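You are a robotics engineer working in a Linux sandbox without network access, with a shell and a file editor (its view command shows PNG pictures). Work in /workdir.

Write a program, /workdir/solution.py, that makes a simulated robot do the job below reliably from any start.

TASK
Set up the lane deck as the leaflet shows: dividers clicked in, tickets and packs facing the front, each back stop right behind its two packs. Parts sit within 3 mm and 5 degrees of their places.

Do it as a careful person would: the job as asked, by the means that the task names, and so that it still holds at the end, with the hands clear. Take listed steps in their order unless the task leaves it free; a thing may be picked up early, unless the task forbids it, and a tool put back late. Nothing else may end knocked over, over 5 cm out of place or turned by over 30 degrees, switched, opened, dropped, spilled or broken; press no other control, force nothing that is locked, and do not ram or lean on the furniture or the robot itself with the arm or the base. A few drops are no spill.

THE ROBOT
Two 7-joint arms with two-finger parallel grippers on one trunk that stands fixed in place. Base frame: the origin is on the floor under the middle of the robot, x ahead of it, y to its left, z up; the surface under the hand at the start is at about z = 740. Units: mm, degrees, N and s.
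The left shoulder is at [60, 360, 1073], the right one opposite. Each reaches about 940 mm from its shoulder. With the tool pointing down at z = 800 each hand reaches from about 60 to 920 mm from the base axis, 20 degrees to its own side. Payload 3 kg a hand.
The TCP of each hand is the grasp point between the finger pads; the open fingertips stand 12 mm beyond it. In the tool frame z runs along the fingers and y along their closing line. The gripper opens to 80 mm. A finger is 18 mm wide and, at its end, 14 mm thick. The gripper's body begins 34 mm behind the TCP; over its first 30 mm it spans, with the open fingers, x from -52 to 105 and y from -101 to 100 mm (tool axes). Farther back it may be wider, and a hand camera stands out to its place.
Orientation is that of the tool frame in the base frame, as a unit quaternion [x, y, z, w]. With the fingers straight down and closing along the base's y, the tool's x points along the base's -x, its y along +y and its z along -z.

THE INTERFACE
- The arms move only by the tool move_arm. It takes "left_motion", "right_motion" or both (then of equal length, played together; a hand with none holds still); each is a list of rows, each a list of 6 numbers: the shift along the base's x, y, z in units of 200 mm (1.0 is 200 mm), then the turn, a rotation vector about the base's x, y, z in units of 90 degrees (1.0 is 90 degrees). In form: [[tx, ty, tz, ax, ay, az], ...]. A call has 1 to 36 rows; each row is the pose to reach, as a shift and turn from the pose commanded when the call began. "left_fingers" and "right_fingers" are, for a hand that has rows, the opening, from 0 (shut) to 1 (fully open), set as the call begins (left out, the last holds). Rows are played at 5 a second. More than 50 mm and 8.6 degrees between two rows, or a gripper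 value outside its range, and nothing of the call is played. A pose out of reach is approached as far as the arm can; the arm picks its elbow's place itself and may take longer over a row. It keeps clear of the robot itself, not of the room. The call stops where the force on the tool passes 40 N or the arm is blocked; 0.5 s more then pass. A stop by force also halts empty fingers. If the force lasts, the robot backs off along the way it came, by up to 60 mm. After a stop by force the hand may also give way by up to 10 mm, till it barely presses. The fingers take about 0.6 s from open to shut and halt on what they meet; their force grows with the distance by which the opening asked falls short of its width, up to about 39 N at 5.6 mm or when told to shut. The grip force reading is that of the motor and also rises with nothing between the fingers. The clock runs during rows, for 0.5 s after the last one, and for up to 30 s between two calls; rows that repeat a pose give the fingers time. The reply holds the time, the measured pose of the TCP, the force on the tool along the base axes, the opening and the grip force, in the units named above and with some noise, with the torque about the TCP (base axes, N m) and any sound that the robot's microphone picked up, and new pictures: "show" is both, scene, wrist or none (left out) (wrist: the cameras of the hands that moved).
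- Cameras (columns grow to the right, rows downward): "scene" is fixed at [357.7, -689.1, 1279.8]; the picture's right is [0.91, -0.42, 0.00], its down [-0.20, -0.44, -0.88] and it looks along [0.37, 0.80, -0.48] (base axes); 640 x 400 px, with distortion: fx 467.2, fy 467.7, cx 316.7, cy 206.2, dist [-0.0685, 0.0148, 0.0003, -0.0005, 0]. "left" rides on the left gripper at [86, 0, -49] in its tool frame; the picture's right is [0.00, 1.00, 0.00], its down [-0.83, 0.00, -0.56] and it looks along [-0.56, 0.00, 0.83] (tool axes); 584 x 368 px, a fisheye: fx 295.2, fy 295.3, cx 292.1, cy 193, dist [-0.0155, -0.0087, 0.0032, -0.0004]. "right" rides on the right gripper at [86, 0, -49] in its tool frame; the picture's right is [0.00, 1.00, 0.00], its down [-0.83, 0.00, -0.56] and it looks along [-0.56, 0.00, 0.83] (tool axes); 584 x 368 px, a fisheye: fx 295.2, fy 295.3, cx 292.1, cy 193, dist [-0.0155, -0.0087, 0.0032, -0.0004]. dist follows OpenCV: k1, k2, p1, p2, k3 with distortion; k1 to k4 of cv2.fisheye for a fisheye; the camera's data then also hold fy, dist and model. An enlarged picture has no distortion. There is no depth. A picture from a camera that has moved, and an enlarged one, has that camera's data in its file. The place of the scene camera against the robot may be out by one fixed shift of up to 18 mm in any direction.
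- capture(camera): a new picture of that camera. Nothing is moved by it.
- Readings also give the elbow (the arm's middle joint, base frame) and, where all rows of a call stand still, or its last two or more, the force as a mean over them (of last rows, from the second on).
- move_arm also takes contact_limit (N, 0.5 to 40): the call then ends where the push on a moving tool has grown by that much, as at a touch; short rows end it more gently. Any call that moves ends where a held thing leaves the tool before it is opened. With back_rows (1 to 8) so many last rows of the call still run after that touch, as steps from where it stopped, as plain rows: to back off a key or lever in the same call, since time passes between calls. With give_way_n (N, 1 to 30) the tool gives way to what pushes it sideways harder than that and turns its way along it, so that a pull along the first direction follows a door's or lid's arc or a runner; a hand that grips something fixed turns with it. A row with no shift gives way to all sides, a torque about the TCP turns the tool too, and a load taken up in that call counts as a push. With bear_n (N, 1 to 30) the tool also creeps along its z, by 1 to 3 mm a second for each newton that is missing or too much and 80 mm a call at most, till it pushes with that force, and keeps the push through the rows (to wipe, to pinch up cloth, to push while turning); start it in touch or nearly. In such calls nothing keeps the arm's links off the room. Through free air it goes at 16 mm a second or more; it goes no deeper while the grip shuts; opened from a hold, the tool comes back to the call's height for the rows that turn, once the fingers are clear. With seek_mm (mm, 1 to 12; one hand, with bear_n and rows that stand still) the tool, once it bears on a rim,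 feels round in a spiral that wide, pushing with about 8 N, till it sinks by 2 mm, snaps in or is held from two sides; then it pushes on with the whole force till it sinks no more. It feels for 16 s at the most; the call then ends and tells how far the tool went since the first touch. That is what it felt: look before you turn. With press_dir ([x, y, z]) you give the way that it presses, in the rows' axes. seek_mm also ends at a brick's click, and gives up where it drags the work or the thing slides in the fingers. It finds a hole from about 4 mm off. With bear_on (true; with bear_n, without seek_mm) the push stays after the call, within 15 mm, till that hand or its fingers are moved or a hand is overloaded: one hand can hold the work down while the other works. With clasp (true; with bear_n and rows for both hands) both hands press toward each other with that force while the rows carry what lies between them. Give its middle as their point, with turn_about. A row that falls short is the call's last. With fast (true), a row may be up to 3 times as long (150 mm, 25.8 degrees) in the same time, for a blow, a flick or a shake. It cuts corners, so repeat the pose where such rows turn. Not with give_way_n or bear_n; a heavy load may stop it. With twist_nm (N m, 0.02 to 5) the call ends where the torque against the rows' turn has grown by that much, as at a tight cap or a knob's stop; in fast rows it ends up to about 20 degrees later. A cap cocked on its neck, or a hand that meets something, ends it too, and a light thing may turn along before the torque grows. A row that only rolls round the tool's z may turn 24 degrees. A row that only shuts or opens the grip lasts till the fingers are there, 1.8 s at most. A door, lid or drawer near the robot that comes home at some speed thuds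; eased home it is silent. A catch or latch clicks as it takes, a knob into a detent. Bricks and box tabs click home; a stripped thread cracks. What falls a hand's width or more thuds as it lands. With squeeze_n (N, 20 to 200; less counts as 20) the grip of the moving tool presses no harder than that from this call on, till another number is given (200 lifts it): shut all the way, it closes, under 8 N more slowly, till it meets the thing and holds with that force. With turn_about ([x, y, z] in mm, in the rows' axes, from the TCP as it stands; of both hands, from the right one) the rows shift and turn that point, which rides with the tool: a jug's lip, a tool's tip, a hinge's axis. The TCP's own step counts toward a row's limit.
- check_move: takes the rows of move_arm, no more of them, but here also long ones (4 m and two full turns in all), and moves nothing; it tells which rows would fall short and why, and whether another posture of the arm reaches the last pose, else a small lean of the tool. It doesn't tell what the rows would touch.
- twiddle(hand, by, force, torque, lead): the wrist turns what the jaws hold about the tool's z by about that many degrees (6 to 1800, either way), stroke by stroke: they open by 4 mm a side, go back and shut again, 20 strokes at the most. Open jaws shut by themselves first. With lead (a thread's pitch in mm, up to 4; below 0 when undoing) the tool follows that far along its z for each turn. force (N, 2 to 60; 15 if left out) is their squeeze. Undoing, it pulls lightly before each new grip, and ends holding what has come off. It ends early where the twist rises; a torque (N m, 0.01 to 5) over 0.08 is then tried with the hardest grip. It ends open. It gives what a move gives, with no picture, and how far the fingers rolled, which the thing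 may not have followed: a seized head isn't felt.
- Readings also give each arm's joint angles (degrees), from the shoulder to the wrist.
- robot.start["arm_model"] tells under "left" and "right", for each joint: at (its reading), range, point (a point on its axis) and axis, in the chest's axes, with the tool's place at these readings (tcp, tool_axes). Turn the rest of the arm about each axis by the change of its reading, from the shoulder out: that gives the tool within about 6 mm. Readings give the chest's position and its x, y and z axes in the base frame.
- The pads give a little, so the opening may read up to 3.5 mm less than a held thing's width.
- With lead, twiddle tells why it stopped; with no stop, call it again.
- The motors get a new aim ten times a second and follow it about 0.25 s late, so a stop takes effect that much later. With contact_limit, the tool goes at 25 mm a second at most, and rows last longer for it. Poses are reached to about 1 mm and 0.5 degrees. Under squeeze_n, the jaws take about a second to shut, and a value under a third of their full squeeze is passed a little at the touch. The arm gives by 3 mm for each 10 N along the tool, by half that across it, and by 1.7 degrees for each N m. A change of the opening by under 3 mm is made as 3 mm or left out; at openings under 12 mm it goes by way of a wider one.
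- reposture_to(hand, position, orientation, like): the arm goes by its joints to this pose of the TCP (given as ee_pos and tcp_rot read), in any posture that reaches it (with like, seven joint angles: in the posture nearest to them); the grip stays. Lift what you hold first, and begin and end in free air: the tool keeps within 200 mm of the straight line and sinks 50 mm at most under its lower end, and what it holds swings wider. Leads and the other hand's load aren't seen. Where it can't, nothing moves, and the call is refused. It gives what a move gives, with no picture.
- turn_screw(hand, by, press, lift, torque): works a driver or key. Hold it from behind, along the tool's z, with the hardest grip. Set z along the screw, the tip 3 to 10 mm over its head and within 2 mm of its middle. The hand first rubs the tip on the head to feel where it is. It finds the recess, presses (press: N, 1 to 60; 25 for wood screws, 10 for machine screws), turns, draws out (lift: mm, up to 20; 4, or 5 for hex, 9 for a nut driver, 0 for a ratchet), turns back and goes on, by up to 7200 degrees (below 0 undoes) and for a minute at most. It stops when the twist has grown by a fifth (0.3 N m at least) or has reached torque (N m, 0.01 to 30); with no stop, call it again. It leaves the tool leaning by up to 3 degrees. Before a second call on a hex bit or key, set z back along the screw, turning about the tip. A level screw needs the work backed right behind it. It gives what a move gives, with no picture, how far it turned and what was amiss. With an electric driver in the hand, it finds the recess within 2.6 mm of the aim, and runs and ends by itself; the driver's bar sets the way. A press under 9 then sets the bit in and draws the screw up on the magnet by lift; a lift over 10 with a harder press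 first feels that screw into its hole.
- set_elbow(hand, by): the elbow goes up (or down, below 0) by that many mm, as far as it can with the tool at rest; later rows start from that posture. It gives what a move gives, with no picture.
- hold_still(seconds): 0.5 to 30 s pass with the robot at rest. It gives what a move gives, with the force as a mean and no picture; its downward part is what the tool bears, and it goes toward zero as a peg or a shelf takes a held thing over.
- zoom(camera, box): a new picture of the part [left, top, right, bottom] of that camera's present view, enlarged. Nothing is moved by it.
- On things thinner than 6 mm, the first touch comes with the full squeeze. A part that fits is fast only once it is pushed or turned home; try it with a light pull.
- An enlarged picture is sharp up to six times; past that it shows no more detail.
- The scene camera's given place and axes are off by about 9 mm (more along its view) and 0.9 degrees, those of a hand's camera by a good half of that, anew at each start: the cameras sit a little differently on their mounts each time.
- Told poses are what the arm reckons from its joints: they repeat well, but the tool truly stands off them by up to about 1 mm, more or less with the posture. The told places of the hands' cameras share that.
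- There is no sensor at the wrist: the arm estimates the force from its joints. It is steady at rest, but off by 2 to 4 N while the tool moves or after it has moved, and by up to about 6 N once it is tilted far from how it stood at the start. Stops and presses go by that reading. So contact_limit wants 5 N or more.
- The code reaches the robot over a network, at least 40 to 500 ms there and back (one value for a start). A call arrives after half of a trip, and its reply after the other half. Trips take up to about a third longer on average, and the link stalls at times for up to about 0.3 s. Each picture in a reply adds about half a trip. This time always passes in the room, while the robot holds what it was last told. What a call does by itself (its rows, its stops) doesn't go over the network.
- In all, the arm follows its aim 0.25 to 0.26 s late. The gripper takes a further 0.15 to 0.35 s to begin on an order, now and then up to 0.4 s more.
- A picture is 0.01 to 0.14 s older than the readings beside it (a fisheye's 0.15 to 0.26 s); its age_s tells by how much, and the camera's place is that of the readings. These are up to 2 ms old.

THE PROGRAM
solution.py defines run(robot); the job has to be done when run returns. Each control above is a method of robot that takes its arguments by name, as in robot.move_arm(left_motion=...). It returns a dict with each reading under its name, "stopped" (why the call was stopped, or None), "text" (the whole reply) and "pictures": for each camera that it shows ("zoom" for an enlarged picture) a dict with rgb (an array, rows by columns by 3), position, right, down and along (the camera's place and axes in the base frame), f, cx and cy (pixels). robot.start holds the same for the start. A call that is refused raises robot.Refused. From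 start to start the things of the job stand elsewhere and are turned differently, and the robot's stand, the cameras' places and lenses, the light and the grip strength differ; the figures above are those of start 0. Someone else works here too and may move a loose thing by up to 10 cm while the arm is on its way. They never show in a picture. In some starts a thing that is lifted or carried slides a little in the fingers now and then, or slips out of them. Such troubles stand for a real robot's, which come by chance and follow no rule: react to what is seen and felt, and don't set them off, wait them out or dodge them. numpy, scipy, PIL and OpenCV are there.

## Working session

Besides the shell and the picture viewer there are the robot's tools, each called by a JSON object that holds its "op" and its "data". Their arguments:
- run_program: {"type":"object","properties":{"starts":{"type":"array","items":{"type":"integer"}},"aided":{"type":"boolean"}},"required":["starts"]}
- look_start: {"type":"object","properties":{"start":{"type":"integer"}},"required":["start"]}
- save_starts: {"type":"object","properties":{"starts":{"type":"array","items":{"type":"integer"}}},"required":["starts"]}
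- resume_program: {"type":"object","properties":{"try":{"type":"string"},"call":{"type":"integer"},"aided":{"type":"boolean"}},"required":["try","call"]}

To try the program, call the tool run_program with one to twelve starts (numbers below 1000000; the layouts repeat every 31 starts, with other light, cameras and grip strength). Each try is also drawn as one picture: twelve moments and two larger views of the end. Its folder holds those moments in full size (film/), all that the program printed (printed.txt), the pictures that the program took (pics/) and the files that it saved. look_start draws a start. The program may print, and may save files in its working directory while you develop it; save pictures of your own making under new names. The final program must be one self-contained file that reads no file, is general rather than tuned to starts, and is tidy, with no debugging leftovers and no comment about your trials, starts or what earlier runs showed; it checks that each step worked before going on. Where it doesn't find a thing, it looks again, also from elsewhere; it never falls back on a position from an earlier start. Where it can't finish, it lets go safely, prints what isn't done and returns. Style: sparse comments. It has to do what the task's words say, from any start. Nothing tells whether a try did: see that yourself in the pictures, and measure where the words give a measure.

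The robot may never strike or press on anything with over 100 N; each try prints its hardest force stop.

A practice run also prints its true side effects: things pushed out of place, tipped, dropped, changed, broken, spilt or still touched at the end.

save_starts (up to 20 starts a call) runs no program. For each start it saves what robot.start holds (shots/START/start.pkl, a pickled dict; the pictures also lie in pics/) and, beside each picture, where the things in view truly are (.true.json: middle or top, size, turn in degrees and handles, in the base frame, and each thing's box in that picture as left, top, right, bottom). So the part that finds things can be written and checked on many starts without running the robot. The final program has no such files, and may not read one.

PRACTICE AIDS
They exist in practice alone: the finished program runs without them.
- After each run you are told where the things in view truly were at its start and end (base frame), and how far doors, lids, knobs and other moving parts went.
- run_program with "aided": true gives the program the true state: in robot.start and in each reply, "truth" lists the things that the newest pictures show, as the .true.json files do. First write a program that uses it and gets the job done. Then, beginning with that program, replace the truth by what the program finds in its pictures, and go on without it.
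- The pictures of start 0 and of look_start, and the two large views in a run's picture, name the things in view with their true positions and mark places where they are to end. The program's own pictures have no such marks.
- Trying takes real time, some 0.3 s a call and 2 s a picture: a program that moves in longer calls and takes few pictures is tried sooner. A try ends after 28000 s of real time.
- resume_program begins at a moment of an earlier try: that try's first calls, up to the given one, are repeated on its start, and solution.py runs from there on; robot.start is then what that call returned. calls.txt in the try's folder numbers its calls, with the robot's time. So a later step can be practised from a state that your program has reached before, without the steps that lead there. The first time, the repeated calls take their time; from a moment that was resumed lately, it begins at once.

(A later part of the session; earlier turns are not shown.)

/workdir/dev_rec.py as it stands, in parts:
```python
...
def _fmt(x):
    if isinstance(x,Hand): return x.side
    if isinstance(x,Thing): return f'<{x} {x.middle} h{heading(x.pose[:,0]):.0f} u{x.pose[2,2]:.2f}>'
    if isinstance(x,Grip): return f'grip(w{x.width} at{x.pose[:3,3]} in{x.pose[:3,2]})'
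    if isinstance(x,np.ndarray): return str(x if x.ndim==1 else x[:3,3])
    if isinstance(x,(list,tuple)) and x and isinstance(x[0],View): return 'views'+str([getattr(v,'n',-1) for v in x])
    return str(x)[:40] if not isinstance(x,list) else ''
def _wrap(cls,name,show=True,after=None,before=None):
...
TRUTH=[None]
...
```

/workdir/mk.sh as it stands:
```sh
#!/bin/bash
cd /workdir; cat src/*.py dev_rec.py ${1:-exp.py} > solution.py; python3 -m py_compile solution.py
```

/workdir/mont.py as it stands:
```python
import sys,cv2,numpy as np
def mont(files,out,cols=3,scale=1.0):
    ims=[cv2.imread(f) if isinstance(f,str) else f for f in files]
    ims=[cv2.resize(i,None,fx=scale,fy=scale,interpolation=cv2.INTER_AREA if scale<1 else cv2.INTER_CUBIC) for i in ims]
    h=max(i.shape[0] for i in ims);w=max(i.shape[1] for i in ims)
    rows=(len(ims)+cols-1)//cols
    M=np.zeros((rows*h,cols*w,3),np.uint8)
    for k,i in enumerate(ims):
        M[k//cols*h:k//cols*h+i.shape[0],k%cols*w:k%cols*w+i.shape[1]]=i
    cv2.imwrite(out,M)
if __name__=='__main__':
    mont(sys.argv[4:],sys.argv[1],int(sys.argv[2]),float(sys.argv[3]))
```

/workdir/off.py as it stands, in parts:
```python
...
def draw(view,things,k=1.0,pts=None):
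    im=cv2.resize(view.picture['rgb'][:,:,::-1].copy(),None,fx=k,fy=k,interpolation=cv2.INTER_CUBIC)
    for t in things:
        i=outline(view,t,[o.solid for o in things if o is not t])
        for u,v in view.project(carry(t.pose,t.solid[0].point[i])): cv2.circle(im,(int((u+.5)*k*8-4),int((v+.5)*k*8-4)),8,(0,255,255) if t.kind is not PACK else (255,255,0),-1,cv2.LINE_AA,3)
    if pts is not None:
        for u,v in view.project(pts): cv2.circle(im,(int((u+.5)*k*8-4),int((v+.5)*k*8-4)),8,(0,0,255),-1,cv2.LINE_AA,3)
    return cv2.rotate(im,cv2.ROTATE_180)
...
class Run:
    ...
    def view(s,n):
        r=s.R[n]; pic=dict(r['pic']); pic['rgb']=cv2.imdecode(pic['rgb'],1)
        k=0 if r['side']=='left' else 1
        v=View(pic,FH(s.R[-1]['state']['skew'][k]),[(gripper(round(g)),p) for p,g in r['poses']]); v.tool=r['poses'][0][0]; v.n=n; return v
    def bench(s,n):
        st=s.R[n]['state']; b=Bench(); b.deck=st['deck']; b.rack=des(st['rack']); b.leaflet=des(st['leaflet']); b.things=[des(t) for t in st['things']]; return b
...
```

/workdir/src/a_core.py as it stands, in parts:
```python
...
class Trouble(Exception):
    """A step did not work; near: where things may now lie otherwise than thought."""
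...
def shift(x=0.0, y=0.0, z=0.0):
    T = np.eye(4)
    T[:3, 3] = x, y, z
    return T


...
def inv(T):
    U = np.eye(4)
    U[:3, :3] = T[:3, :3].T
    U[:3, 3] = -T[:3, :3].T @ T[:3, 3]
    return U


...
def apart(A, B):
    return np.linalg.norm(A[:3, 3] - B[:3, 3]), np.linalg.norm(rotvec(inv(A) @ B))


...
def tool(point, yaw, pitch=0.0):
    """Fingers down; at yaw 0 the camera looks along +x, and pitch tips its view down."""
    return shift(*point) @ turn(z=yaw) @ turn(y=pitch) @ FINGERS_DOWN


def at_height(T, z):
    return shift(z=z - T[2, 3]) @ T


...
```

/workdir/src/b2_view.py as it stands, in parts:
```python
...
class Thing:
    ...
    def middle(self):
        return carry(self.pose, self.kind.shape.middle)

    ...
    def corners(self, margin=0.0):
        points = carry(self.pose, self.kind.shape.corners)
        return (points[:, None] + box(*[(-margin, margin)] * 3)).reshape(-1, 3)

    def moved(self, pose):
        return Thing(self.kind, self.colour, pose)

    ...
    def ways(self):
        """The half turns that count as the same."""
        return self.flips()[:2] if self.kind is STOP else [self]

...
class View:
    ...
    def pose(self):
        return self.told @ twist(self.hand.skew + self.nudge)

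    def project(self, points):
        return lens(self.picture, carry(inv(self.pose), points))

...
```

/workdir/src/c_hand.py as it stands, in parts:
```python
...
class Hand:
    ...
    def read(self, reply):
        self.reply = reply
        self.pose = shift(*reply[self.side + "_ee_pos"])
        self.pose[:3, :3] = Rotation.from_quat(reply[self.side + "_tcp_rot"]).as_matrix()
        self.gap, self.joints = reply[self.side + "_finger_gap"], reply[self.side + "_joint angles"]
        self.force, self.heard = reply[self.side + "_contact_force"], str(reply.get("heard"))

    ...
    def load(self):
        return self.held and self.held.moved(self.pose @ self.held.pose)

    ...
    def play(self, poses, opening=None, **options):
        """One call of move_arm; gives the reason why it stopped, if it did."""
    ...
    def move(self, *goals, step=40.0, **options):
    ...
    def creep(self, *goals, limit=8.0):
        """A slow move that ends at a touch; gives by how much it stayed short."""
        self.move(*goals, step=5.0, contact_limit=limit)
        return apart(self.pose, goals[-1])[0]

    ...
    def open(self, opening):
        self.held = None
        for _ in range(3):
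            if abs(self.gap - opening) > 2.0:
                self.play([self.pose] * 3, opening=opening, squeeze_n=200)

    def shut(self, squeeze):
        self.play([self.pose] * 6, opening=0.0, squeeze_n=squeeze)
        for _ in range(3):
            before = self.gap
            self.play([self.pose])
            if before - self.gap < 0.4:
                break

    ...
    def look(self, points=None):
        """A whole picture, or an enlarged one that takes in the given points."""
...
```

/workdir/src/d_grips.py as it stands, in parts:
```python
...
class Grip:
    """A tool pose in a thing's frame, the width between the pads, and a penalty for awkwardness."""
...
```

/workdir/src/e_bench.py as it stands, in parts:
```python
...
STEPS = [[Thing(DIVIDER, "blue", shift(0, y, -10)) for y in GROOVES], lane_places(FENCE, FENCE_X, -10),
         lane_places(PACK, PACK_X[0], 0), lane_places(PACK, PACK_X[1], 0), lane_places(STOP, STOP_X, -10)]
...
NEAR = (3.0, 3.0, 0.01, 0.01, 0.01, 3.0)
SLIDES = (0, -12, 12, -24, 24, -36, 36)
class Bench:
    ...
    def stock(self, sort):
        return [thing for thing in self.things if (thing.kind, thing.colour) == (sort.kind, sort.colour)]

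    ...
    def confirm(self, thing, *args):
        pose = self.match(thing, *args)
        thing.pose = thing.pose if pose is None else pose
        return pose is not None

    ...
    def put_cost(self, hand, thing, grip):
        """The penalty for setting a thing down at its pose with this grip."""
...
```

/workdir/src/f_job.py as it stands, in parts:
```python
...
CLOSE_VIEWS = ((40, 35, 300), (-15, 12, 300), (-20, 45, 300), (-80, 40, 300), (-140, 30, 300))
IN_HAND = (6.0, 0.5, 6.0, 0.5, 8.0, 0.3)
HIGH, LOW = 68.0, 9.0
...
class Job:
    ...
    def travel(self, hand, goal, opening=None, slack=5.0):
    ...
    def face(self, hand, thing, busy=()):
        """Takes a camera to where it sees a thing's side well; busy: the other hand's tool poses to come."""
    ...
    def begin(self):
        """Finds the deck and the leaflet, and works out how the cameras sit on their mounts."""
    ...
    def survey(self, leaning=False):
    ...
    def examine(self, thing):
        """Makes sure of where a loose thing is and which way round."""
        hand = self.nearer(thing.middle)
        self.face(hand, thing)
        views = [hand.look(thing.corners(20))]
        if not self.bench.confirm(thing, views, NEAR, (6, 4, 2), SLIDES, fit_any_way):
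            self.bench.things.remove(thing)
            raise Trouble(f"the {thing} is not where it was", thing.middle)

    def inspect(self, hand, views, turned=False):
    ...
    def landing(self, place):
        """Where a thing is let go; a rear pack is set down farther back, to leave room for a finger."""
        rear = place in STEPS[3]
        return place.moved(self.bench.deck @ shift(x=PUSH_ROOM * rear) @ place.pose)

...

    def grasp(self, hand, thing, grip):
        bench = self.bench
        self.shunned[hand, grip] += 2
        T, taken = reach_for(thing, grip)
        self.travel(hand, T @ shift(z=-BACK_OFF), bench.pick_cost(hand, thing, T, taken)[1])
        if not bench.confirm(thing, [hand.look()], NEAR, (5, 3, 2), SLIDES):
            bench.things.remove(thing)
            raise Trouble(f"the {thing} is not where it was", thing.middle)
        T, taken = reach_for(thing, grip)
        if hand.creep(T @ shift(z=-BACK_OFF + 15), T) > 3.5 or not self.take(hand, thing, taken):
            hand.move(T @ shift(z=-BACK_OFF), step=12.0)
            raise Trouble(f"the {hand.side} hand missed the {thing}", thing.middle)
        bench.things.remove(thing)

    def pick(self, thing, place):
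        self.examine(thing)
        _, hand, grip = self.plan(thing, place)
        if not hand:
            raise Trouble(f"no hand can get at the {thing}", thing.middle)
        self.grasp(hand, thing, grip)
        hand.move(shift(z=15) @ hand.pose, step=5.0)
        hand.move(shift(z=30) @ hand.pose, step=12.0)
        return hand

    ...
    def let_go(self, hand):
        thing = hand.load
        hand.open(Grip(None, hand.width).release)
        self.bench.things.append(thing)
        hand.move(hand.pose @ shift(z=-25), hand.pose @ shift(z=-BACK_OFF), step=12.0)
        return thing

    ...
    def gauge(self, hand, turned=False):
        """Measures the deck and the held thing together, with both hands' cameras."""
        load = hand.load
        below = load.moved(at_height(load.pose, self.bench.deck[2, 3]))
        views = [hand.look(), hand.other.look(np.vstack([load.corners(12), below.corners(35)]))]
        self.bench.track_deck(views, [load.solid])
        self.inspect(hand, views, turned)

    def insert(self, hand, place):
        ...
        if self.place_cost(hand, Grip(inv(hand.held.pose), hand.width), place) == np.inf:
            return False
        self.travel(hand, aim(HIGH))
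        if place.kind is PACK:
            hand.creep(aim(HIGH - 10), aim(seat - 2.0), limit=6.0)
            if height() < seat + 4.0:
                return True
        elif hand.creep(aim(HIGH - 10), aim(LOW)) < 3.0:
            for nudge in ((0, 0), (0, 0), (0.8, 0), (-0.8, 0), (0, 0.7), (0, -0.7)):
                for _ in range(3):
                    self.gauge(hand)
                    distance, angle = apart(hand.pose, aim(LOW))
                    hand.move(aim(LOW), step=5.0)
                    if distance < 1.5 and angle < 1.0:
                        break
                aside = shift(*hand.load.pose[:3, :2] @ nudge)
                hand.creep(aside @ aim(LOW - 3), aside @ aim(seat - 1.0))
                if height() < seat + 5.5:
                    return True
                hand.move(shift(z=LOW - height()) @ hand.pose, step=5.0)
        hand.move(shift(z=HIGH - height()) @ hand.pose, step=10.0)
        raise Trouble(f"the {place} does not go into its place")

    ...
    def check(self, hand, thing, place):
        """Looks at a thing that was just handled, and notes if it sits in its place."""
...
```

```bash
cd /workdir && python - <<'EOF'
def sub(f,a,b):
    s=open(f).read(); assert s.count(a)==1,(f,a,s.count(a)); open(f,'w').write(s.replace(a,b))
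f='src/f_job.py'
sub(f,'IN_HAND = (6.0, 0.5, 6.0, 0.5, 8.0, 0.3)','IN_HAND = (6.0, 0.35, 6.0, 0.35, 8.0, 0.25)')
sub(f,'''        """Makes sure of where a loose thing is and which way round."""''','''        """Makes sure of where a loose thing is and which way round; gives the view of it."""''')
sub(f,'''        views = [hand.look(thing.corners(20))]
        if not self.bench.confirm(thing, views, NEAR, (6, 4, 2), SLIDES, fit_any_way):
            self.bench.things.remove(thing)
            raise Trouble(f"the {thing} is not where it was", thing.middle)
''','''        view = hand.look(thing.corners(20))
        if not self.bench.confirm(thing, [view], NEAR, (6, 4, 2), SLIDES, fit_any_way):
            self.bench.things.remove(thing)
            raise Trouble(f"the {thing} is not where it was", thing.middle)
        return view
''')
sub(f,'def grasp(self, hand, thing, grip):','def grasp(self, hand, thing, grip, side_view):')
sub(f,'''        if not bench.confirm(thing, [hand.look()], NEAR, (5, 3, 2), SLIDES):
            bench.things.remove(thing)
            raise Trouble(f"the {thing} is not where it was", thing.middle)
''','''        view, before = hand.look(), thing.pose
        if not bench.confirm(thing, [view], NEAR, (5, 3, 2), SLIDES):
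            bench.things.remove(thing)
            raise Trouble(f"the {thing} is not where it was", thing.middle)
        if apart(before, thing.pose)[0] < 5.0:
            bench.confirm(thing, [view, side_view], NEAR, (4, 2))
''')
sub(f,'''        self.examine(thing)
        _, hand''','''        view = self.examine(thing)
        _, hand''')
sub(f,'''        self.examine(thing)
        cost, grip''','''        view = self.examine(thing)
        cost, grip''')
s=open(f).read(); s=s.replace('self.grasp(hand, thing, grip)','self.grasp(hand, thing, grip, view)'); open(f,'w').write(s)
EOF
cat > exp.py <<'EOF'
def dev(robot):
    job=Job(robot); job.begin(); job.survey(); bench=job.bench
    for place in (STEPS[4][0],STEPS[1][1]):
        thing=min(bench.stock(place),key=lambda t:t.middle[0])
        hand=job.pick(thing,place)
        def aim(height):
            grip = Grip(inv(hand.held.pose), hand.width)
            way = min(job.landing(place).ways(), key=lambda way: bench.put_cost(hand, way, grip))
            return shift(z=bench.deck[2, 3] + height - way.pose[2, 3]) @ way.pose @ grip.pose
        def height(): return hand.load.pose[2, 3] - bench.deck[2, 3]
        hover = hand.held.moved(aim(LOW + 15) @ hand.held.pose)
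        job.travel(hand, aim(HIGH)); job.face(hand.other, hover, [aim(z) for z in (-10, LOW, HIGH)])
        job.gauge(hand); hand.move(aim(HIGH)); hand.creep(aim(HIGH-10),aim(LOW))
        for dx,dy in ((0,0),(1,0),(-1,0),(0,1),(0,-1),(2,0),(-2,0),(0,2),(0,-2),(2,2)):
            job.gauge(hand); hand.move(aim(LOW),step=5.0)
            a=shift(dx,dy)
            hand.creep(a@aim(LOW-3),a@aim(-11))
            print('offset',dx,dy,'height',round(height(),1),(hand.pose-aim(0))[:2,3])
            if height()>-5:
                t=hand.reply['time_s']
                r=hand.play([hand.pose]*2,bear_n=8,seek_mm=3)
                print(' seek',r,round(hand.reply['time_s']-t,1),'height',round(height(),1),(hand.pose-aim(0))[:2,3],np.round(apart(hand.pose,aim(height())),1),hand.force,[l for l in hand.reply['text'].split('\n') if not l.startswith(('left','right','chest','time'))])
                job.gauge(hand)
            if (dx,dy)!=(2,2): hand.move(shift(z=LOW - height()) @ hand.pose, step=5.0)
        t=job.let_go(hand); job.check(hand,t,place)
EOF
./mk.sh
```

```text
(no output)
```

{"op": "run_program", "data": {"starts": [32,36], "aided": true}}

```text
start 32: the program ran to its end; ended at 132 s after 63 calls; force stops 0; side effects: none; picture: runs/024_start32/film.png
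truly, at the start (base frame, mm): aloe price fence middle [778.0, 299.0, 766.0], turned -59.0 degrees; back stop middle [800.0, 184.0, 788.0], turned -59.0 degrees; aloe mini wipes pack middle [539.0, -185.0, 768.0], turned -138.0 degrees; aloe mini wipes pack middle [730.0, -336.0, 768.0], turned -60.0 degrees; peach price fence middle [812.0, 319.0, 766.0], turned -59.0 degrees; back stop middle [834.0, 204.0, 788.0], turned -59.0 degrees; peach mini wipes pack middle [693.0, -184.0, 768.0], turned -99.0 degrees; peach mini wipes pack middle [503.0, -335.0, 768.0], turned -59.0 degrees; violet price fence middle [744.0, 278.0, 766.0], turned -59.0 degrees; back stop middle [869.0, 225.0, 788.0], turned -59.0 degrees; violet mini wipes pack middle [747.0, -178.0, 768.0], turned 91.0 degrees; violet mini wipes pack middle [617.0, -325.0, 768.0], turned -91.0 degrees; lane divider middle [610.0, 207.0, 766.0], turned -74.0 degrees; lane divider middle [618.0, 270.0, 766.0], turned -88.0 degrees; lane divider middle [581.0, 312.0, 766.0], turned -91.0 degrees; lane divider middle [612.0, 370.0, 766.0], turned -93.0 degrees
truly, at the end (base frame, mm): aloe price fence middle [778.0, 298.0, 766.0], turned -60.0 degrees; back stop middle [603.0, -39.0, 772.0], turned -85.0 degrees; aloe mini wipes pack middle [539.0, -185.0, 768.0], turned -138.0 degrees; aloe mini wipes pack middle [730.0, -336.0, 768.0], turned -60.0 degrees; peach price fence middle [813.0, 318.0, 766.0], turned -60.0 degrees; back stop middle [832.0, 203.0, 788.0], turned -61.0 degrees; peach mini wipes pack middle [693.0, -184.0, 768.0], turned -99.0 degrees; peach mini wipes pack middle [503.0, -335.0, 768.0], turned -59.0 degrees; violet price fence middle [744.0, 279.0, 766.0], turned -61.0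 degrees; back stop middle [867.0, 222.0, 788.0], turned -61.0 degrees; violet mini wipes pack middle [747.0, -178.0, 768.0], turned 91.0 degrees; violet mini wipes pack middle [617.0, -325.0, 768.0], turned -91.0 degrees; lane divider middle [610.0, 207.0, 766.0], turned -74.0 degrees; lane divider middle [618.0, 270.0, 766.0], turned -88.0 degrees; lane divider middle [581.0, 312.0, 766.0], turned -91.0 degrees; lane divider middle [612.0, 370.0, 766.0], turned -93.0 degrees
et price fence [744.1 277.4 766. ] h-59 u1.00>
    <green price fence [778.  297.8 766. ] h-59 u1.00>
    <orange price fence [811.9 318.4 766. ] h-59 u1.00>
    <back stop [800.9 182.5 788. ] h-60 u1.00>
    <back stop [835.9 203.4 788. ] h-63 u1.00>
    <back stop [869.1 222.5 788. ] h-58 u1.00>
    <divider [580.9 310.4 765.5] h-1 u1.00>
    <divider [609.9 205.6 765.5] h16 u1.00>
    <divider [612.  368.5 765.5] h-3 u1.00>
    <divider [618.3 268.5 765.5] h2 u1.00>
    <violet pack [ 747.  -178.1  768. ] h91 u1.00>
    <violet pack [ 618.6 -325.2  768. ] h-91 u1.00>
    <orange pack [ 693.6 -185.4  768. ] h-99 u1.00>
    <orange pack [ 503.  -335.9  768. ] h-59 u1.00>
    <green pack [ 539.1 -186.   768. ] h-138 u1.00>
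    <green pack [ 730.6 -336.3  768. ] h-61 u1.00>
    rack <rack [801.1 258.9 748. ] h-59 u1.00> missing [] seated 0
pick <back stop [800.9 182.5 788. ] h-60 u1.00> <back stop [  0. -80.  32.] h-90 u1.00> t=90
      confirm back stop views[16] True [-1.4  0.2  0.  -1.5  0.  -1.7] 0.75 ERR [ 1.3  0.3 -0. ] y-2.4 tilt0
  grasp left <back stop [801.3 184.3 788. ] h-61 u1.00> grip(w3 at[ 0.   0.  81.5] in[ 0.  0. -1.]) <<run_path>.View object at 0x7fb40777565 t=108
      confirm back stop views[17] True [ 0.3 -1.7 -0.1  1.6 -0.1  1.4] 0.78 ERR [-1.1 -1.4  0. ] y-1.1 tilt0
      confirm back stop views[17, 16] True [-1.  -0.5 -0.  -0.6  0.  -0.7] 0.72 ERR [-1.7 -0.5 -0. ] y-1.8 tilt0
~ left stopped in row 14 (left hand): the held thing left the tool; the comma  short 9.7 F [-1.4, 0.7, 0.7] gap 0.0
Traceback (most recent call last):
  File "solution.py", line 1904, in run
    try: (globals().get('dev') or _run)(robot)
         ~~~~~~~~~~~~~~~~~~~~~~~~~~~~~~^^^^^^^
  File "solution.py", line 1919, in dev
    job.travel(hand, aim(HIGH)); job.face(hand.other, hover, [aim(z) for z in (-10, LOW, HIGH)])
    ~~~~~~~~~~^^^^^^^^^^^^^^^^^
  File "solution.py", line 1300, in travel
    hand.move(*route, step=28.0 if hand.held else 42.0, opening=opening)
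    ~~~~~~~~~^^^^^^^^^^^^^^^^^^^^^^^^^^^^^^^^^^^^^^^^^^^^^^^^^^^^^^^^^^^
  File "solution.py", line 900, in move
    stopped = self.play(poses[:n], **options)
  File "solution.py", line 1880, in _rplay
    try: return _play(self,poses,opening,**o)
                ~~~~~^^^^^^^^^^^^^^^^^^^^^^^^
  File "solution.py", line 889, in play
    raise Trouble(f"the {lost} slipped out of the {self.side} hand", lost.middle)
<run_path>.Trouble: the back stop slipped out of the left hand

real 139 sim 132.1 looks 18

start 36: the program ran to its end; ended at 229 s after 128 calls; force stops 0; side effects: none; picture: runs/024_start36/film.png
truly, at the start (base frame, mm): aloe price fence middle [779.0, 253.0, 766.0], turned -82.0 degrees; back stop middle [754.0, 139.0, 788.0], turned -82.0 degrees; aloe mini wipes pack middle [545.0, -333.0, 768.0], turned -57.0 degrees; aloe mini wipes pack middle [655.0, -320.0, 768.0], turned -96.0 degrees; peach price fence middle [818.0, 258.0, 766.0], turned -82.0 degrees; back stop middle [793.0, 144.0, 788.0], turned -82.0 degrees; peach mini wipes pack middle [740.0, -220.0, 768.0], turned -117.0 degrees; peach mini wipes pack middle [521.0, -441.0, 768.0], turned -59.0 degrees; violet price fence middle [739.0, 248.0, 766.0], turned -82.0 degrees; back stop middle [833.0, 149.0, 788.0], turned -82.0 degrees; violet mini wipes pack middle [719.0, -330.0, 768.0], turned -70.0 degrees; violet mini wipes pack middle [692.0, -429.0, 768.0], turned -66.0 degrees; lane divider middle [551.0, 91.0, 766.0], turned -72.0 degrees; lane divider middle [604.0, 158.0, 766.0], turned -96.0 degrees; lane divider middle [588.0, 207.0, 766.0], turned -89.0 degrees; lane divider middle [558.0, 278.0, 766.0], turned -68.0 degrees
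truly, at the end (base frame, mm): aloe price fence middle [779.0, 253.0, 766.0], turned -83.0 degrees; back stop middle [621.0, -169.0, 800.0], turned -90.0 degrees; aloe mini wipes pack middle [545.0, -333.0, 768.0], turned -57.0 degrees; aloe mini wipes pack middle [655.0, -320.0, 768.0], turned -96.0 degrees; peach price fence middle [819.0, 258.0, 766.0], turned -83.0 degrees; back stop middle [791.0, 143.0, 788.0], turned -83.0 degrees; peach mini wipes pack middle [740.0, -220.0, 768.0], turned -117.0 degrees; peach mini wipes pack middle [521.0, -441.0, 768.0], turned -59.0 degrees; violet price fence middle [739.0, 248.0, 766.0], turned -83.0 degrees; back stop middle [831.0, 148.0, 788.0], turned -84.0 degrees; violet mini wipes pack middle [719.0, -330.0, 768.0], turned -70.0 degrees; violet mini wipes pack middle [692.0, -429.0, 768.0], turned -66.0 degrees; lane divider middle [551.0, 91.0, 766.0], turned -72.0 degrees; lane divider middle [604.0, 158.0, 766.0], turned -96.0 degrees; lane divider middle [588.0, 207.0, 766.0], turned -89.0 degrees; lane divider middle [558.0, 278.0, 766.0], turned -68.0 degrees
views[40, 41] [ 0.5  0.4 -0.   0.2 -0.2 -0.1] 0.66 ERR [-0.1 -0.4  0.5] y0.1 tilt0
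~ left stopped in row 7 (left hand): the force on the tool changed by as much  short 11.6 F [0.5, -0.5, 2.1] gap 3.4
offset 0 -2 height 0.5 [ 0.9 -2.7]
~ left stopped in row 2 (left hand): it sank and bears again, or is held from  short 11.0 F [-0.9, -1.4, 1.5] gap 3.4
 seek stopped in row 2 (left hand): it sank and bears again, or is held from two sides; the commanded pose is now the measured one 5.6 height -9.8 [-1.7 -0.1] [1.8 1.5] [-0.9, -1.4, 1.5] ['the left tool went since the first touch: [-2.1, 2.3, -10.2]', 'stopped in row 2 (left hand): it sank and bears again, or is held from two sides; the commanded pose is now the measured one']
    deck [0.2 0.2 0. ] 0.97 [0.3, 0.3]
    inspect views[42, 43] [ 0.6 -0.1  0.  -0.  -0.5  0.1] 0.64 ERR [ 0.7 -0.8 -0.2] y-0.1 tilt2
    deck [-0.2 -0.1  0. ] 0.99 [0.3, 0.3]
    inspect views[44, 45] [-0.2  0.1  0.3  0.   0.1 -0.1] 0.63 ERR [ 0.4 -1.   0.4] y-0.1 tilt2
~ left stopped in row 7 (left hand): the force on the tool changed by as much  short 11.2 F [0.0, -1.8, -0.6] gap 3.4
offset 2 2 height 0.2 [1.9 1.6]
~ left stopped in row 2 (left hand): it sank and bears again, or is held from  short 9.7 F [-1.2, -1.3, 1.8] gap 3.4
 seek stopped in row 2 (left hand): it sank and bears again, or is held from two sides; the commanded pose is now the measured one 3.4 height -9.5 [1.2 1.1] [1.7 0.6] [-1.2, -1.3, 1.8] ['the left tool went since the first touch: [-1.0, -0.2, -9.2]', 'stopped in row 2 (left hand): it sank and bears again, or is held from two sides; the commanded pose is now the measured one']
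    deck [-0.   0.1 -0. ] 0.97 [0.3, 0.3]
    inspect views[46, 47] [ 0.  -0.3 -0.5 -0.1 -0.   0.1] 0.66 ERR [ 0.2 -0.7 -0.4] y0.0 tilt1
    deck [-0.  -0.1 -0. ] 0.97 [0.3, 0.3]
    confirm back stop views[48, 49] False [0. 0. 0. 0. 0. 0.] 0.45 ERR [ 3.2 -0.8 -0.4] y0.0 tilt4
Traceback (most recent call last):
  File "solution.py", line 1904, in run
    try: (globals().get('dev') or _run)(robot)
         ~~~~~~~~~~~~~~~~~~~~~~~~~~~~~~^^^^^^^
  File "solution.py", line 1932, in dev
    t=job.let_go(hand); job.check(hand,t,place)
                        ~~~~~~~~~^^^^^^^^^^^^^^
  File "solution.py", line 1845, in g
    r=f(self,*a,**k)
  File "solution.py", line 1672, in check
    raise Trouble(f"the {thing} does not show in its place", thing.middle)
<run_path>.Trouble: the back stop does not show in its place

real 275 sim 228.1 looks 50
```

```bash
cd /workdir; for s in 32 36; do grep "offset\|seek\|CHECK\|Error\|Trouble" runs/024_start$s/printed.txt | cut -c1-330; echo; done
```

```text
    raise Trouble(f"the {lost} slipped out of the {self.side} hand", lost.middle)
<run_path>.Trouble: the back stop slipped out of the left hand

offset 0 0 height -9.1 [ 0.7 -0. ]
offset 1 0 height -9.7 [ 0.7 -0.1]
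offset -1 0 height -9.6 [-0.4 -0.4]
offset 0 1 height -9.8 [0.6 0.9]
offset 0 -1 height -8.9 [ 0.9 -0.8]
offset 2 0 height 0.3 [2.2 0. ]
 seek stopped in row 2 (left hand): it sank and bears again, or is held from two sides; the commanded pose is now the measured one 3.4 height -9.9 [1.1 1.1] [1.6 0.8] [-0.3, -1.3, 1.7] ['the left tool went since the first touch: [-0.6, 1.5, -9.0]', 'stopped in row 2 (left hand): it sank and bears again, or is held from two sides
offset -2 0 height 0.3 [-1.1 -0.6]
 seek stopped in row 2 (left hand): it sank and bears again, or is held from two sides; the commanded pose is now the measured one 4.2 height -9.5 [ 0.2 -0.8] [0.9 0.4] [-1.3, -0.4, 1.3] ['the left tool went since the first touch: [1.6, -0.6, -9.9]', 'stopped in row 2 (left hand): it sank and bears again, or is held from two sid
offset 0 2 height -9.4 [0.3 0.9]
offset 0 -2 height 0.5 [ 0.9 -2.7]
 seek stopped in row 2 (left hand): it sank and bears again, or is held from two sides; the commanded pose is now the measured one 5.6 height -9.8 [-1.7 -0.1] [1.8 1.5] [-0.9, -1.4, 1.5] ['the left tool went since the first touch: [-2.1, 2.3, -10.2]', 'stopped in row 2 (left hand): it sank and bears again, or is held from two si
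offset 2 2 height 0.2 [1.9 1.6]
 seek stopped in row 2 (left hand): it sank and bears again, or is held from two sides; the commanded pose is now the measured one 3.4 height -9.5 [1.2 1.1] [1.7 0.6] [-1.2, -1.3, 1.8] ['the left tool went since the first touch: [-1.0, -0.2, -9.2]', 'stopped in row 2 (left hand): it sank and bears again, or is held from two side
    raise Trouble(f"the {thing} does not show in its place", thing.middle)
<run_path>.Trouble: the back stop does not show in its place
```

```bash
cd /workdir && python - <<'EOF'
def sub(f,a,b):
    s=open(f).read(); assert s.count(a)==1,(f,a,s.count(a)); open(f,'w').write(s.replace(a,b))
f='src/f_job.py'
sub(f,'''            for nudge in ((0, 0), (0, 0), (0.8, 0), (-0.8, 0), (0, 0.7), (0, -0.7)):
''','''            for spiral in (3, 3, 5):
''')
sub(f,'''                aside = shift(*hand.load.pose[:3, :2] @ nudge)
                hand.creep(aside @ aim(LOW - 3), aside @ aim(seat - 1.0))
                if height() < seat + 5.5:
''','''                hand.creep(aim(LOW - 3), aim(seat - 1.0))
                if height() > seat + 3.0:
                    hand.play([hand.pose] * 2, bear_n=8, seek_mm=spiral, press_dir=[0, 0, -1])
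                if height() < seat + 5.5:
''')
sub('dev_rec.py',"    return str(x)[:40]","    if isinstance(x,View): return ''\n    return str(x)[:40]")
EOF
cat > exp.py <<'EOF'
def dev(robot):
    job=Job(robot); job.begin(); job.survey(); bench=job.bench
    place=STEPS[4][1]
    thing=min(bench.stock(place),key=lambda t:t.middle[0])
    hand=job.pick(thing,place)
    def aim(height):
        grip = Grip(inv(hand.held.pose), hand.width)
        way = min(job.landing(place).ways(), key=lambda way: bench.put_cost(hand, way, grip))
        return shift(z=bench.deck[2, 3] + height - way.pose[2, 3]) @ way.pose @ grip.pose
    def height(): return hand.load.pose[2, 3] - bench.deck[2, 3]
    def tilt():
        hand.other.look(); c=min((x for x in TRUTH[0] if 'stop' in x['name']),key=lambda x:x['centre'][0]); return c['centre'],c['tilt']
    hover = hand.held.moved(aim(LOW + 15) @ hand.held.pose)
    job.travel(hand, aim(HIGH)); job.face(hand.other, hover, [aim(z) for z in (-10, LOW, HIGH)])
    job.gauge(hand); hand.move(aim(HIGH)); hand.creep(aim(HIGH-10),aim(LOW))
    for dx,dy in ((0,0),(2,1),(-2,-1),(0,2.5)):
      for var in (0,1,2):
        job.gauge(hand); hand.move(aim(LOW),step=5.0)
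        a=shift(dx,dy); T=aim(-10)
        hand.creep(a@aim(LOW-3),a@aim(-11)); sk=height()>-7
        if sk: hand.play([hand.pose]*2,bear_n=8,seek_mm=3,press_dir=[0,0,-1])
        off=(hand.pose-aim(0))[:2,3]; h=height(); t0=tilt(); held=hand.held
        if var==2: hand.move(at_height(T,hand.pose[2,3]),step=5.0)
        hand.held=None
        if var==0: hand.open(15)
        else: hand.play([hand.pose]*5,opening=6.2,squeeze_n=200)
        g=hand.gap; t1=tilt()
        hand.move(hand.pose@shift(z=-20),step=12.0 if var==0 else 5.0)
        t2=tilt()
        print('RES',dx,dy,'var',var,'seek',sk,off,round(h,1),t0,g,t1,t2)
        hand.open(25); hand.creep(T); hand.shut(200); hand.held=held
        hand.move(shift(z=19) @ hand.pose, step=5.0)
EOF
./mk.sh
```

```text
(no output)
```

{"op": "run_program", "data": {"starts": [36,40], "aided": true}}

```text
start 36: the program ran to its end; ended at 411 s after 245 calls; force stops 0; side effects: ld stop0 is still touched; picture: runs/025_start36/film.png
truly, at the start (base frame, mm): aloe price fence middle [779.0, 253.0, 766.0], turned -82.0 degrees; back stop middle [754.0, 139.0, 788.0], turned -82.0 degrees; aloe mini wipes pack middle [545.0, -333.0, 768.0], turned -57.0 degrees; aloe mini wipes pack middle [655.0, -320.0, 768.0], turned -96.0 degrees; peach price fence middle [818.0, 258.0, 766.0], turned -82.0 degrees; back stop middle [793.0, 144.0, 788.0], turned -82.0 degrees; peach mini wipes pack middle [740.0, -220.0, 768.0], turned -117.0 degrees; peach mini wipes pack middle [521.0, -441.0, 768.0], turned -59.0 degrees; violet price fence middle [739.0, 248.0, 766.0], turned -82.0 degrees; back stop middle [833.0, 149.0, 788.0], turned -82.0 degrees; violet mini wipes pack middle [719.0, -330.0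, 768.0], turned -70.0 degrees; violet mini wipes pack middle [692.0, -429.0, 768.0], turned -66.0 degrees; lane divider middle [551.0, 91.0, 766.0], turned -72.0 degrees; lane divider middle [604.0, 158.0, 766.0], turned -96.0 degrees; lane divider middle [588.0, 207.0, 766.0], turned -89.0 degrees; lane divider middle [558.0, 278.0, 766.0], turned -68.0 degrees
truly, at the end (base frame, mm): aloe price fence middle [779.0, 253.0, 766.0], turned -83.0 degrees; back stop middle [624.0, -89.0, 820.0], turned -90.0 degrees; aloe mini wipes pack middle [545.0, -333.0, 768.0], turned -57.0 degrees; aloe mini wipes pack middle [655.0, -320.0, 768.0], turned -96.0 degrees; peach price fence middle [819.0, 258.0, 766.0], turned -83.0 degrees; back stop middle [793.0, 144.0, 788.0], turned -83.0 degrees; peach mini wipes pack middle [740.0, -220.0, 768.0], turned -117.0 degrees; peach mini wipes pack middle [521.0, -441.0, 768.0], turned -59.0 degrees; violet price fence middle [739.0, 248.0, 766.0], turned -83.0 degrees; back stop middle [832.0, 149.0, 788.0], turned -83.0 degrees; violet mini wipes pack middle [719.0, -330.0, 768.0], turned -70.0 degrees; violet mini wipes pack middle [692.0, -429.0, 768.0], turned -66.0 degrees; lane divider middle [551.0, 91.0, 766.0], turned -72.0 degrees; lane divider middle [604.0, 158.0, 766.0], turned -96.0 degrees; lane divider middle [588.0, 207.0, 766.0], turned -89.0 degrees; lane divider middle [558.0, 278.0, 766.0], turned -68.0 degrees
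 ] 0.99 [0.4, 0.3]
    inspect views[55, 56] [ 0.9  0.1  0.  -0.1 -0.6 -0. ] 0.66 ERR [-0.  -0.7 -0.1] y-0.3 tilt0
~ left stopped in row 7 (left hand): the force on the tool changed by as much  short 10.5 F [-0.3, -0.1, 1.2] gap 4.0
~ left stopped in row 2 (left hand): it sank and bears again, or is held from  short 8.7 F [0.2, -0.2, 1.6] gap 4.0
RES -2 -1 var 1 seek True [-1.4 -1.8] -9.2 ([623.0, -91.0, 800.0], 2) 6.0 ([623.0, -90.0, 800.0], 1) ([623.0, -90.0, 800.0], 0)
    deck [ 0.1  0.  -0. ] 1.0 [0.3, 0.3]
    inspect views[60, 61] [ 0.5 -0.2 -0.3 -0.  -0.2  0.1] 0.67 ERR [ 0.6 -0.6 -0.1] y-0.2 tilt0
~ left stopped in row 7 (left hand): the force on the tool changed by as much  short 11.3 F [0.9, -1.6, 0.6] gap 4.0
~ left stopped in row 2 (left hand): it sank and bears again, or is held from  short 10.9 F [-1.0, -1.1, 1.9] gap 4.0
RES -2 -1 var 2 seek True [1.  0.9] -10.2 ([624.0, -89.0, 800.0], 0) 6.0 ([624.0, -90.0, 800.0], 0) ([624.0, -90.0, 800.0], 0)
    deck [ 0. -0. -0.] 0.99 [0.4, 0.3]
    inspect views[65, 66] [-0.7  0.  -0.1 -0.  -0.  -0.1] 0.67 ERR [ 0.6 -0.7 -0. ] y-0.3 tilt0
~ left stopped in row 7 (left hand): the force on the tool changed by as much  short 11.0 F [0.1, -0.5, 1.9] gap 4.0
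~ left stopped in row 2 (left hand): it sank and bears again, or is held from  short 10.2 F [-1.1, -1.0, 1.1] gap 4.0
RES 0 2.5 var 0 seek True [-0.5 -0.3] -10.0 ([623.0, -90.0, 800.0], 1) 15.0 ([625.0, -90.0, 800.0], 1) ([625.0, -90.0, 800.0], 1)
    deck [-0.  -0.1  0. ] 1.0 [0.3, 0.3]
    inspect views[70, 71] [ 0.1  0.1  0.1  0.  -0.2  0.1] 0.68 ERR [ 0.  -0.3 -0.1] y-0.1 tilt0
~ left stopped in row 7 (left hand): the force on the tool changed by as much  short 11.3 F [0.3, -0.9, 1.3] gap 4.0
~ left stopped in row 2 (left hand): it sank and bears again, or is held from  short 10.6 F [0.1, -0.7, 2.9] gap 4.0
RES 0 2.5 var 1 seek True [ 1.9 -0.7] -9.7 ([624.0, -90.0, 800.0], 2) 6.0 ([624.0, -89.0, 800.0], 0) ([623.0, -89.0, 800.0], 0)
    deck [0.  0.1 0. ] 1.0 [0.3, 0.3]
    inspect views[75, 76] [ 0.2 -0.1  0.6 -0.  -0.5  0. ] 0.64 ERR [ 0.3 -0.8 -0.1] y-0.2 tilt0
~ left stopped in row 6 (left hand): the force on the tool changed by as much  short 11.1 F [-1.1, 0.2, 1.6] gap 4.0
~ left stopped in row 2 (left hand): it sank and bears again, or is held from  short 10.1 F [-1.0, -0.2, 0.5] gap 4.0
RES 0 2.5 var 2 seek True [ 1.7 -0.1] -9.5 ([624.0, -90.0, 800.0], 1) 6.0 ([624.0, -89.0, 800.0], 0) ([624.0, -89.0, 800.0], 0)
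real 487 sim 411.2 looks 80

start 40: the program ran to its end; ended at 103 s after 51 calls; force stops 0; side effects: none; picture: runs/025_start40/film.png
truly, at the start (base frame, mm): aloe price fence middle [793.0, 314.0, 766.0], turned -79.0 degrees; back stop middle [775.0, 199.0, 788.0], turned -79.0 degrees; aloe mini wipes pack middle [574.0, -239.0, 768.0], turned -83.0 degrees; aloe mini wipes pack middle [736.0, -322.0, 768.0], turned -137.0 degrees; peach price fence middle [832.0, 322.0, 766.0], turned -79.0 degrees; back stop middle [814.0, 206.0, 788.0], turned -79.0 degrees; peach mini wipes pack middle [664.0, -193.0, 768.0], turned -49.0 degrees; peach mini wipes pack middle [503.0, -202.0, 768.0], turned -65.0 degrees; violet price fence middle [754.0, 307.0, 766.0], turned -79.0 degrees; back stop middle [853.0, 214.0, 788.0], turned -79.0 degrees; violet mini wipes pack middle [737.0, -148.0, 768.0], turned -101.0 degrees; violet mini wipes pack middle [654.0, -326.0, 768.0], turned -62.0 degrees; lane divider middle [607.0, 181.0, 766.0], turned -84.0 degrees; lane divider middle [584.0, 247.0, 766.0], turned -110.0 degrees; lane divider middle [590.0, 309.0, 766.0], turned -90.0 degrees; lane divider middle [555.0, 395.0, 766.0], turned -91.0 degrees
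truly, at the end (base frame, mm): aloe price fence middle [793.0, 314.0, 766.0], turned -79.0 degrees; back stop middle [775.0, 199.0, 788.0], turned -79.0 degrees; aloe mini wipes pack middle [574.0, -239.0, 768.0], turned -83.0 degrees; aloe mini wipes pack middle [736.0, -322.0, 768.0], turned -137.0 degrees; peach price fence middle [832.0, 322.0, 766.0], turned -79.0 degrees; back stop middle [814.0, 206.0, 788.0], turned -79.0 degrees; peach mini wipes pack middle [664.0, -193.0, 768.0], turned -49.0 degrees; peach mini wipes pack middle [503.0, -202.0, 768.0], turned -65.0 degrees; violet price fence middle [754.0, 307.0, 766.0], turned -79.0 degrees; back stop middle [853.0, 214.0, 788.0], turned -79.0 degrees; violet mini wipes pack middle [737.0, -148.0, 768.0], turned -101.0 degrees; violet mini wipes pack middle [654.0, -326.0, 768.0], turned -62.0 degrees; lane divider middle [607.0, 181.0, 766.0], turned -84.0 degrees; lane divider middle [584.0, 247.0, 766.0], turned -110.0 degrees; lane divider middle [590.0, 309.0, 766.0], turned -90.0 degrees; lane divider middle [555.0, 395.0, 766.0], turned -91.0 degrees
begin t=0
    elbow left [4.5, 33.9, 21.8] [4.6, 33.9, 21.8]
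survey t=51
    deck [-0.4 -0.9  0. ] 1.0 [0.3, 0.0, 0.0, 0.3, 0.2, 0.2]
  take_stock views[10, 11, 12, 13, 14, 15] (360, -600) (1010, 620) False t=80
    <violet price fence [753.9 306.4 766. ] h-79 u1.00>
    <green price fence [793.5 314.  766. ] h-79 u1.00>
    <orange price fence [832.7 321.8 766. ] h-79 u1.00>
    <back stop [775.4 197.2 788. ] h-78 u1.00>
    <back stop [815.4 205.2 788. ] h-79 u1.00>
    <back stop [855.3 212.5 788. ] h-79 u1.00>
    <divider [590.3 307.8 765.5] h-0 u1.00>
    <divider [584.5 245.5 765.5] h160 u1.00>
    <divider [608.2 179.2 765.5] h6 u1.00>
    <divider [555.1 393.5 765.5] h-0 u1.00>
    <violet pack [ 655.2 -326.3  768. ] h-62 u1.00>
    <violet pack [ 738.4 -148.9  768. ] h-101 u1.00>
    <orange pack [ 664.7 -194.   768. ] h-49 u1.00>
    <orange pack [ 504.4 -204.   768. ] h-65 u1.00>
    <green pack [ 737.  -322.3  768. ] h-138 u1.00>
    <green pack [ 576.  -239.8  768. ] h-84 u1.00>
    rack <rack [801.9 269.4 748. ] h-79 u1.00> missing [] seated 0
pick <back stop [775.4 197.2 788. ] h-78 u1.00> <back stop [ 0.  0. 32.] h-90 u1.00> t=80
      confirm back stop views[16] True [-1.5 -0.2 -0.  -1.   0.  -1.1] 0.74 ERR [ 0.7 -0.2 -0. ] y-0.2 tilt0
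  grasp left <back stop [775.7 198.8 788. ] h-79 u1.00> grip(w3 at[ 0.   0.  81.5] in[ 0.  0. -1.])  t=97
      confirm back stop views[17] False [0. 0. 0. 0. 0. 0.] 0.31 ERR [ 0.7 -0.2 -0. ] y-0.2 tilt0
Traceback (most recent call last):
  File "solution.py", line 1906, in run
    try: (globals().get('dev') or _run)(robot)
         ~~~~~~~~~~~~~~~~~~~~~~~~~~~~~~^^^^^^^
  File "solution.py", line 1914, in dev
    hand=job.pick(thing,place)
  File "solution.py", line 1847, in g
    r=f(self,*a,**k)
  File "solution.py", line 1489, in pick
    self.grasp(hand, thing, grip, view)
    ~~~~~~~~~~^^^^^^^^^^^^^^^^^^^^^^^^^
  File "solution.py", line 1847, in g
    r=f(self,*a,**k)
  File "solution.py", line 1475, in grasp
    raise Trouble(f"the {thing} is not where it was", thing.middle)
<run_path>.Trouble: the back stop is not where it was

real 104 sim 103.2 looks 18
```

```bash
cd /workdir; for s in 36 40; do grep "RES\|Error\|Trouble" runs/025_start$s/printed.txt | cut -c1-330; echo; done
```

```text
RES 0 0 var 0 seek False [0.3 0. ] -9.7 ([623.0, -90.0, 800.0], 0) 15.4 ([623.0, -90.0, 800.0], 1) ([623.0, -90.0, 800.0], 1)
RES 0 0 var 1 seek False [ 0.4 -0.4] -9.7 ([624.0, -90.0, 800.0], 0) 6.7 ([623.0, -90.0, 800.0], 0) ([623.0, -90.0, 800.0], 0)
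RES 0 0 var 2 seek False [0.8 0.5] -9.4 ([624.0, -90.0, 800.0], 0) 6.7 ([624.0, -90.0, 800.0], 0) ([624.0, -90.0, 800.0], 0)
RES 2 1 var 0 seek True [-1.  0.] -9.8 ([623.0, -90.0, 800.0], 1) 15.4 ([625.0, -89.0, 800.0], 2) ([625.0, -89.0, 800.0], 2)
RES 2 1 var 1 seek True [0.1 1.6] -9.7 ([623.0, -89.0, 800.0], 1) 6.0 ([623.0, -89.0, 800.0], 0) ([624.0, -89.0, 800.0], 0)
RES 2 1 var 2 seek True [1.6 0.7] -10.1 ([624.0, -89.0, 800.0], 1) 6.0 ([624.0, -90.0, 800.0], 0) ([624.0, -90.0, 800.0], 0)
RES -2 -1 var 0 seek False [-0.9 -1.1] -9.6 ([623.0, -91.0, 800.0], 1) 15.0 ([623.0, -90.0, 800.0], 1) ([624.0, -90.0, 800.0], 1)
RES -2 -1 var 1 seek True [-1.4 -1.8] -9.2 ([623.0, -91.0, 800.0], 2) 6.0 ([623.0, -90.0, 800.0], 1) ([623.0, -90.0, 800.0], 0)
RES -2 -1 var 2 seek True [1.  0.9] -10.2 ([624.0, -89.0, 800.0], 0) 6.0 ([624.0, -90.0, 800.0], 0) ([624.0, -90.0, 800.0], 0)
RES 0 2.5 var 0 seek True [-0.5 -0.3] -10.0 ([623.0, -90.0, 800.0], 1) 15.0 ([625.0, -90.0, 800.0], 1) ([625.0, -90.0, 800.0], 1)
RES 0 2.5 var 1 seek True [ 1.9 -0.7] -9.7 ([624.0, -90.0, 800.0], 2) 6.0 ([624.0, -89.0, 800.0], 0) ([623.0, -89.0, 800.0], 0)
RES 0 2.5 var 2 seek True [ 1.7 -0.1] -9.5 ([624.0, -90.0, 800.0], 1) 6.0 ([624.0, -89.0, 800.0], 0) ([624.0, -89.0, 800.0], 0)

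    raise Trouble(f"the {thing} is not where it was", thing.middle)
<run_path>.Trouble: the back stop is not where it was
```

```bash
cd /workdir && python - <<'EOF'
from off import *
ims=[]
for name,n in (('025_start40',17),('025_start36',17),('024_start32',17),('022_start37',142)):
    R=Run(name); v=R.view(n); b=R.bench(n)
    t=min(b.things,key=lambda t:np.linalg.norm(t.middle-v.tool[:3,3]))
    for things in ([],[t]):
        im=draw(v,things,4.0); u=v.project(t.middle); u=((v.size-1-u)*4).astype(int)
        ims.append(im[max(0,u[1]-330):u[1]+330,u[0]-180:u[0]+180])
mont(ims,'v/a.png',4)
EOF
```

```text
(no output)
```

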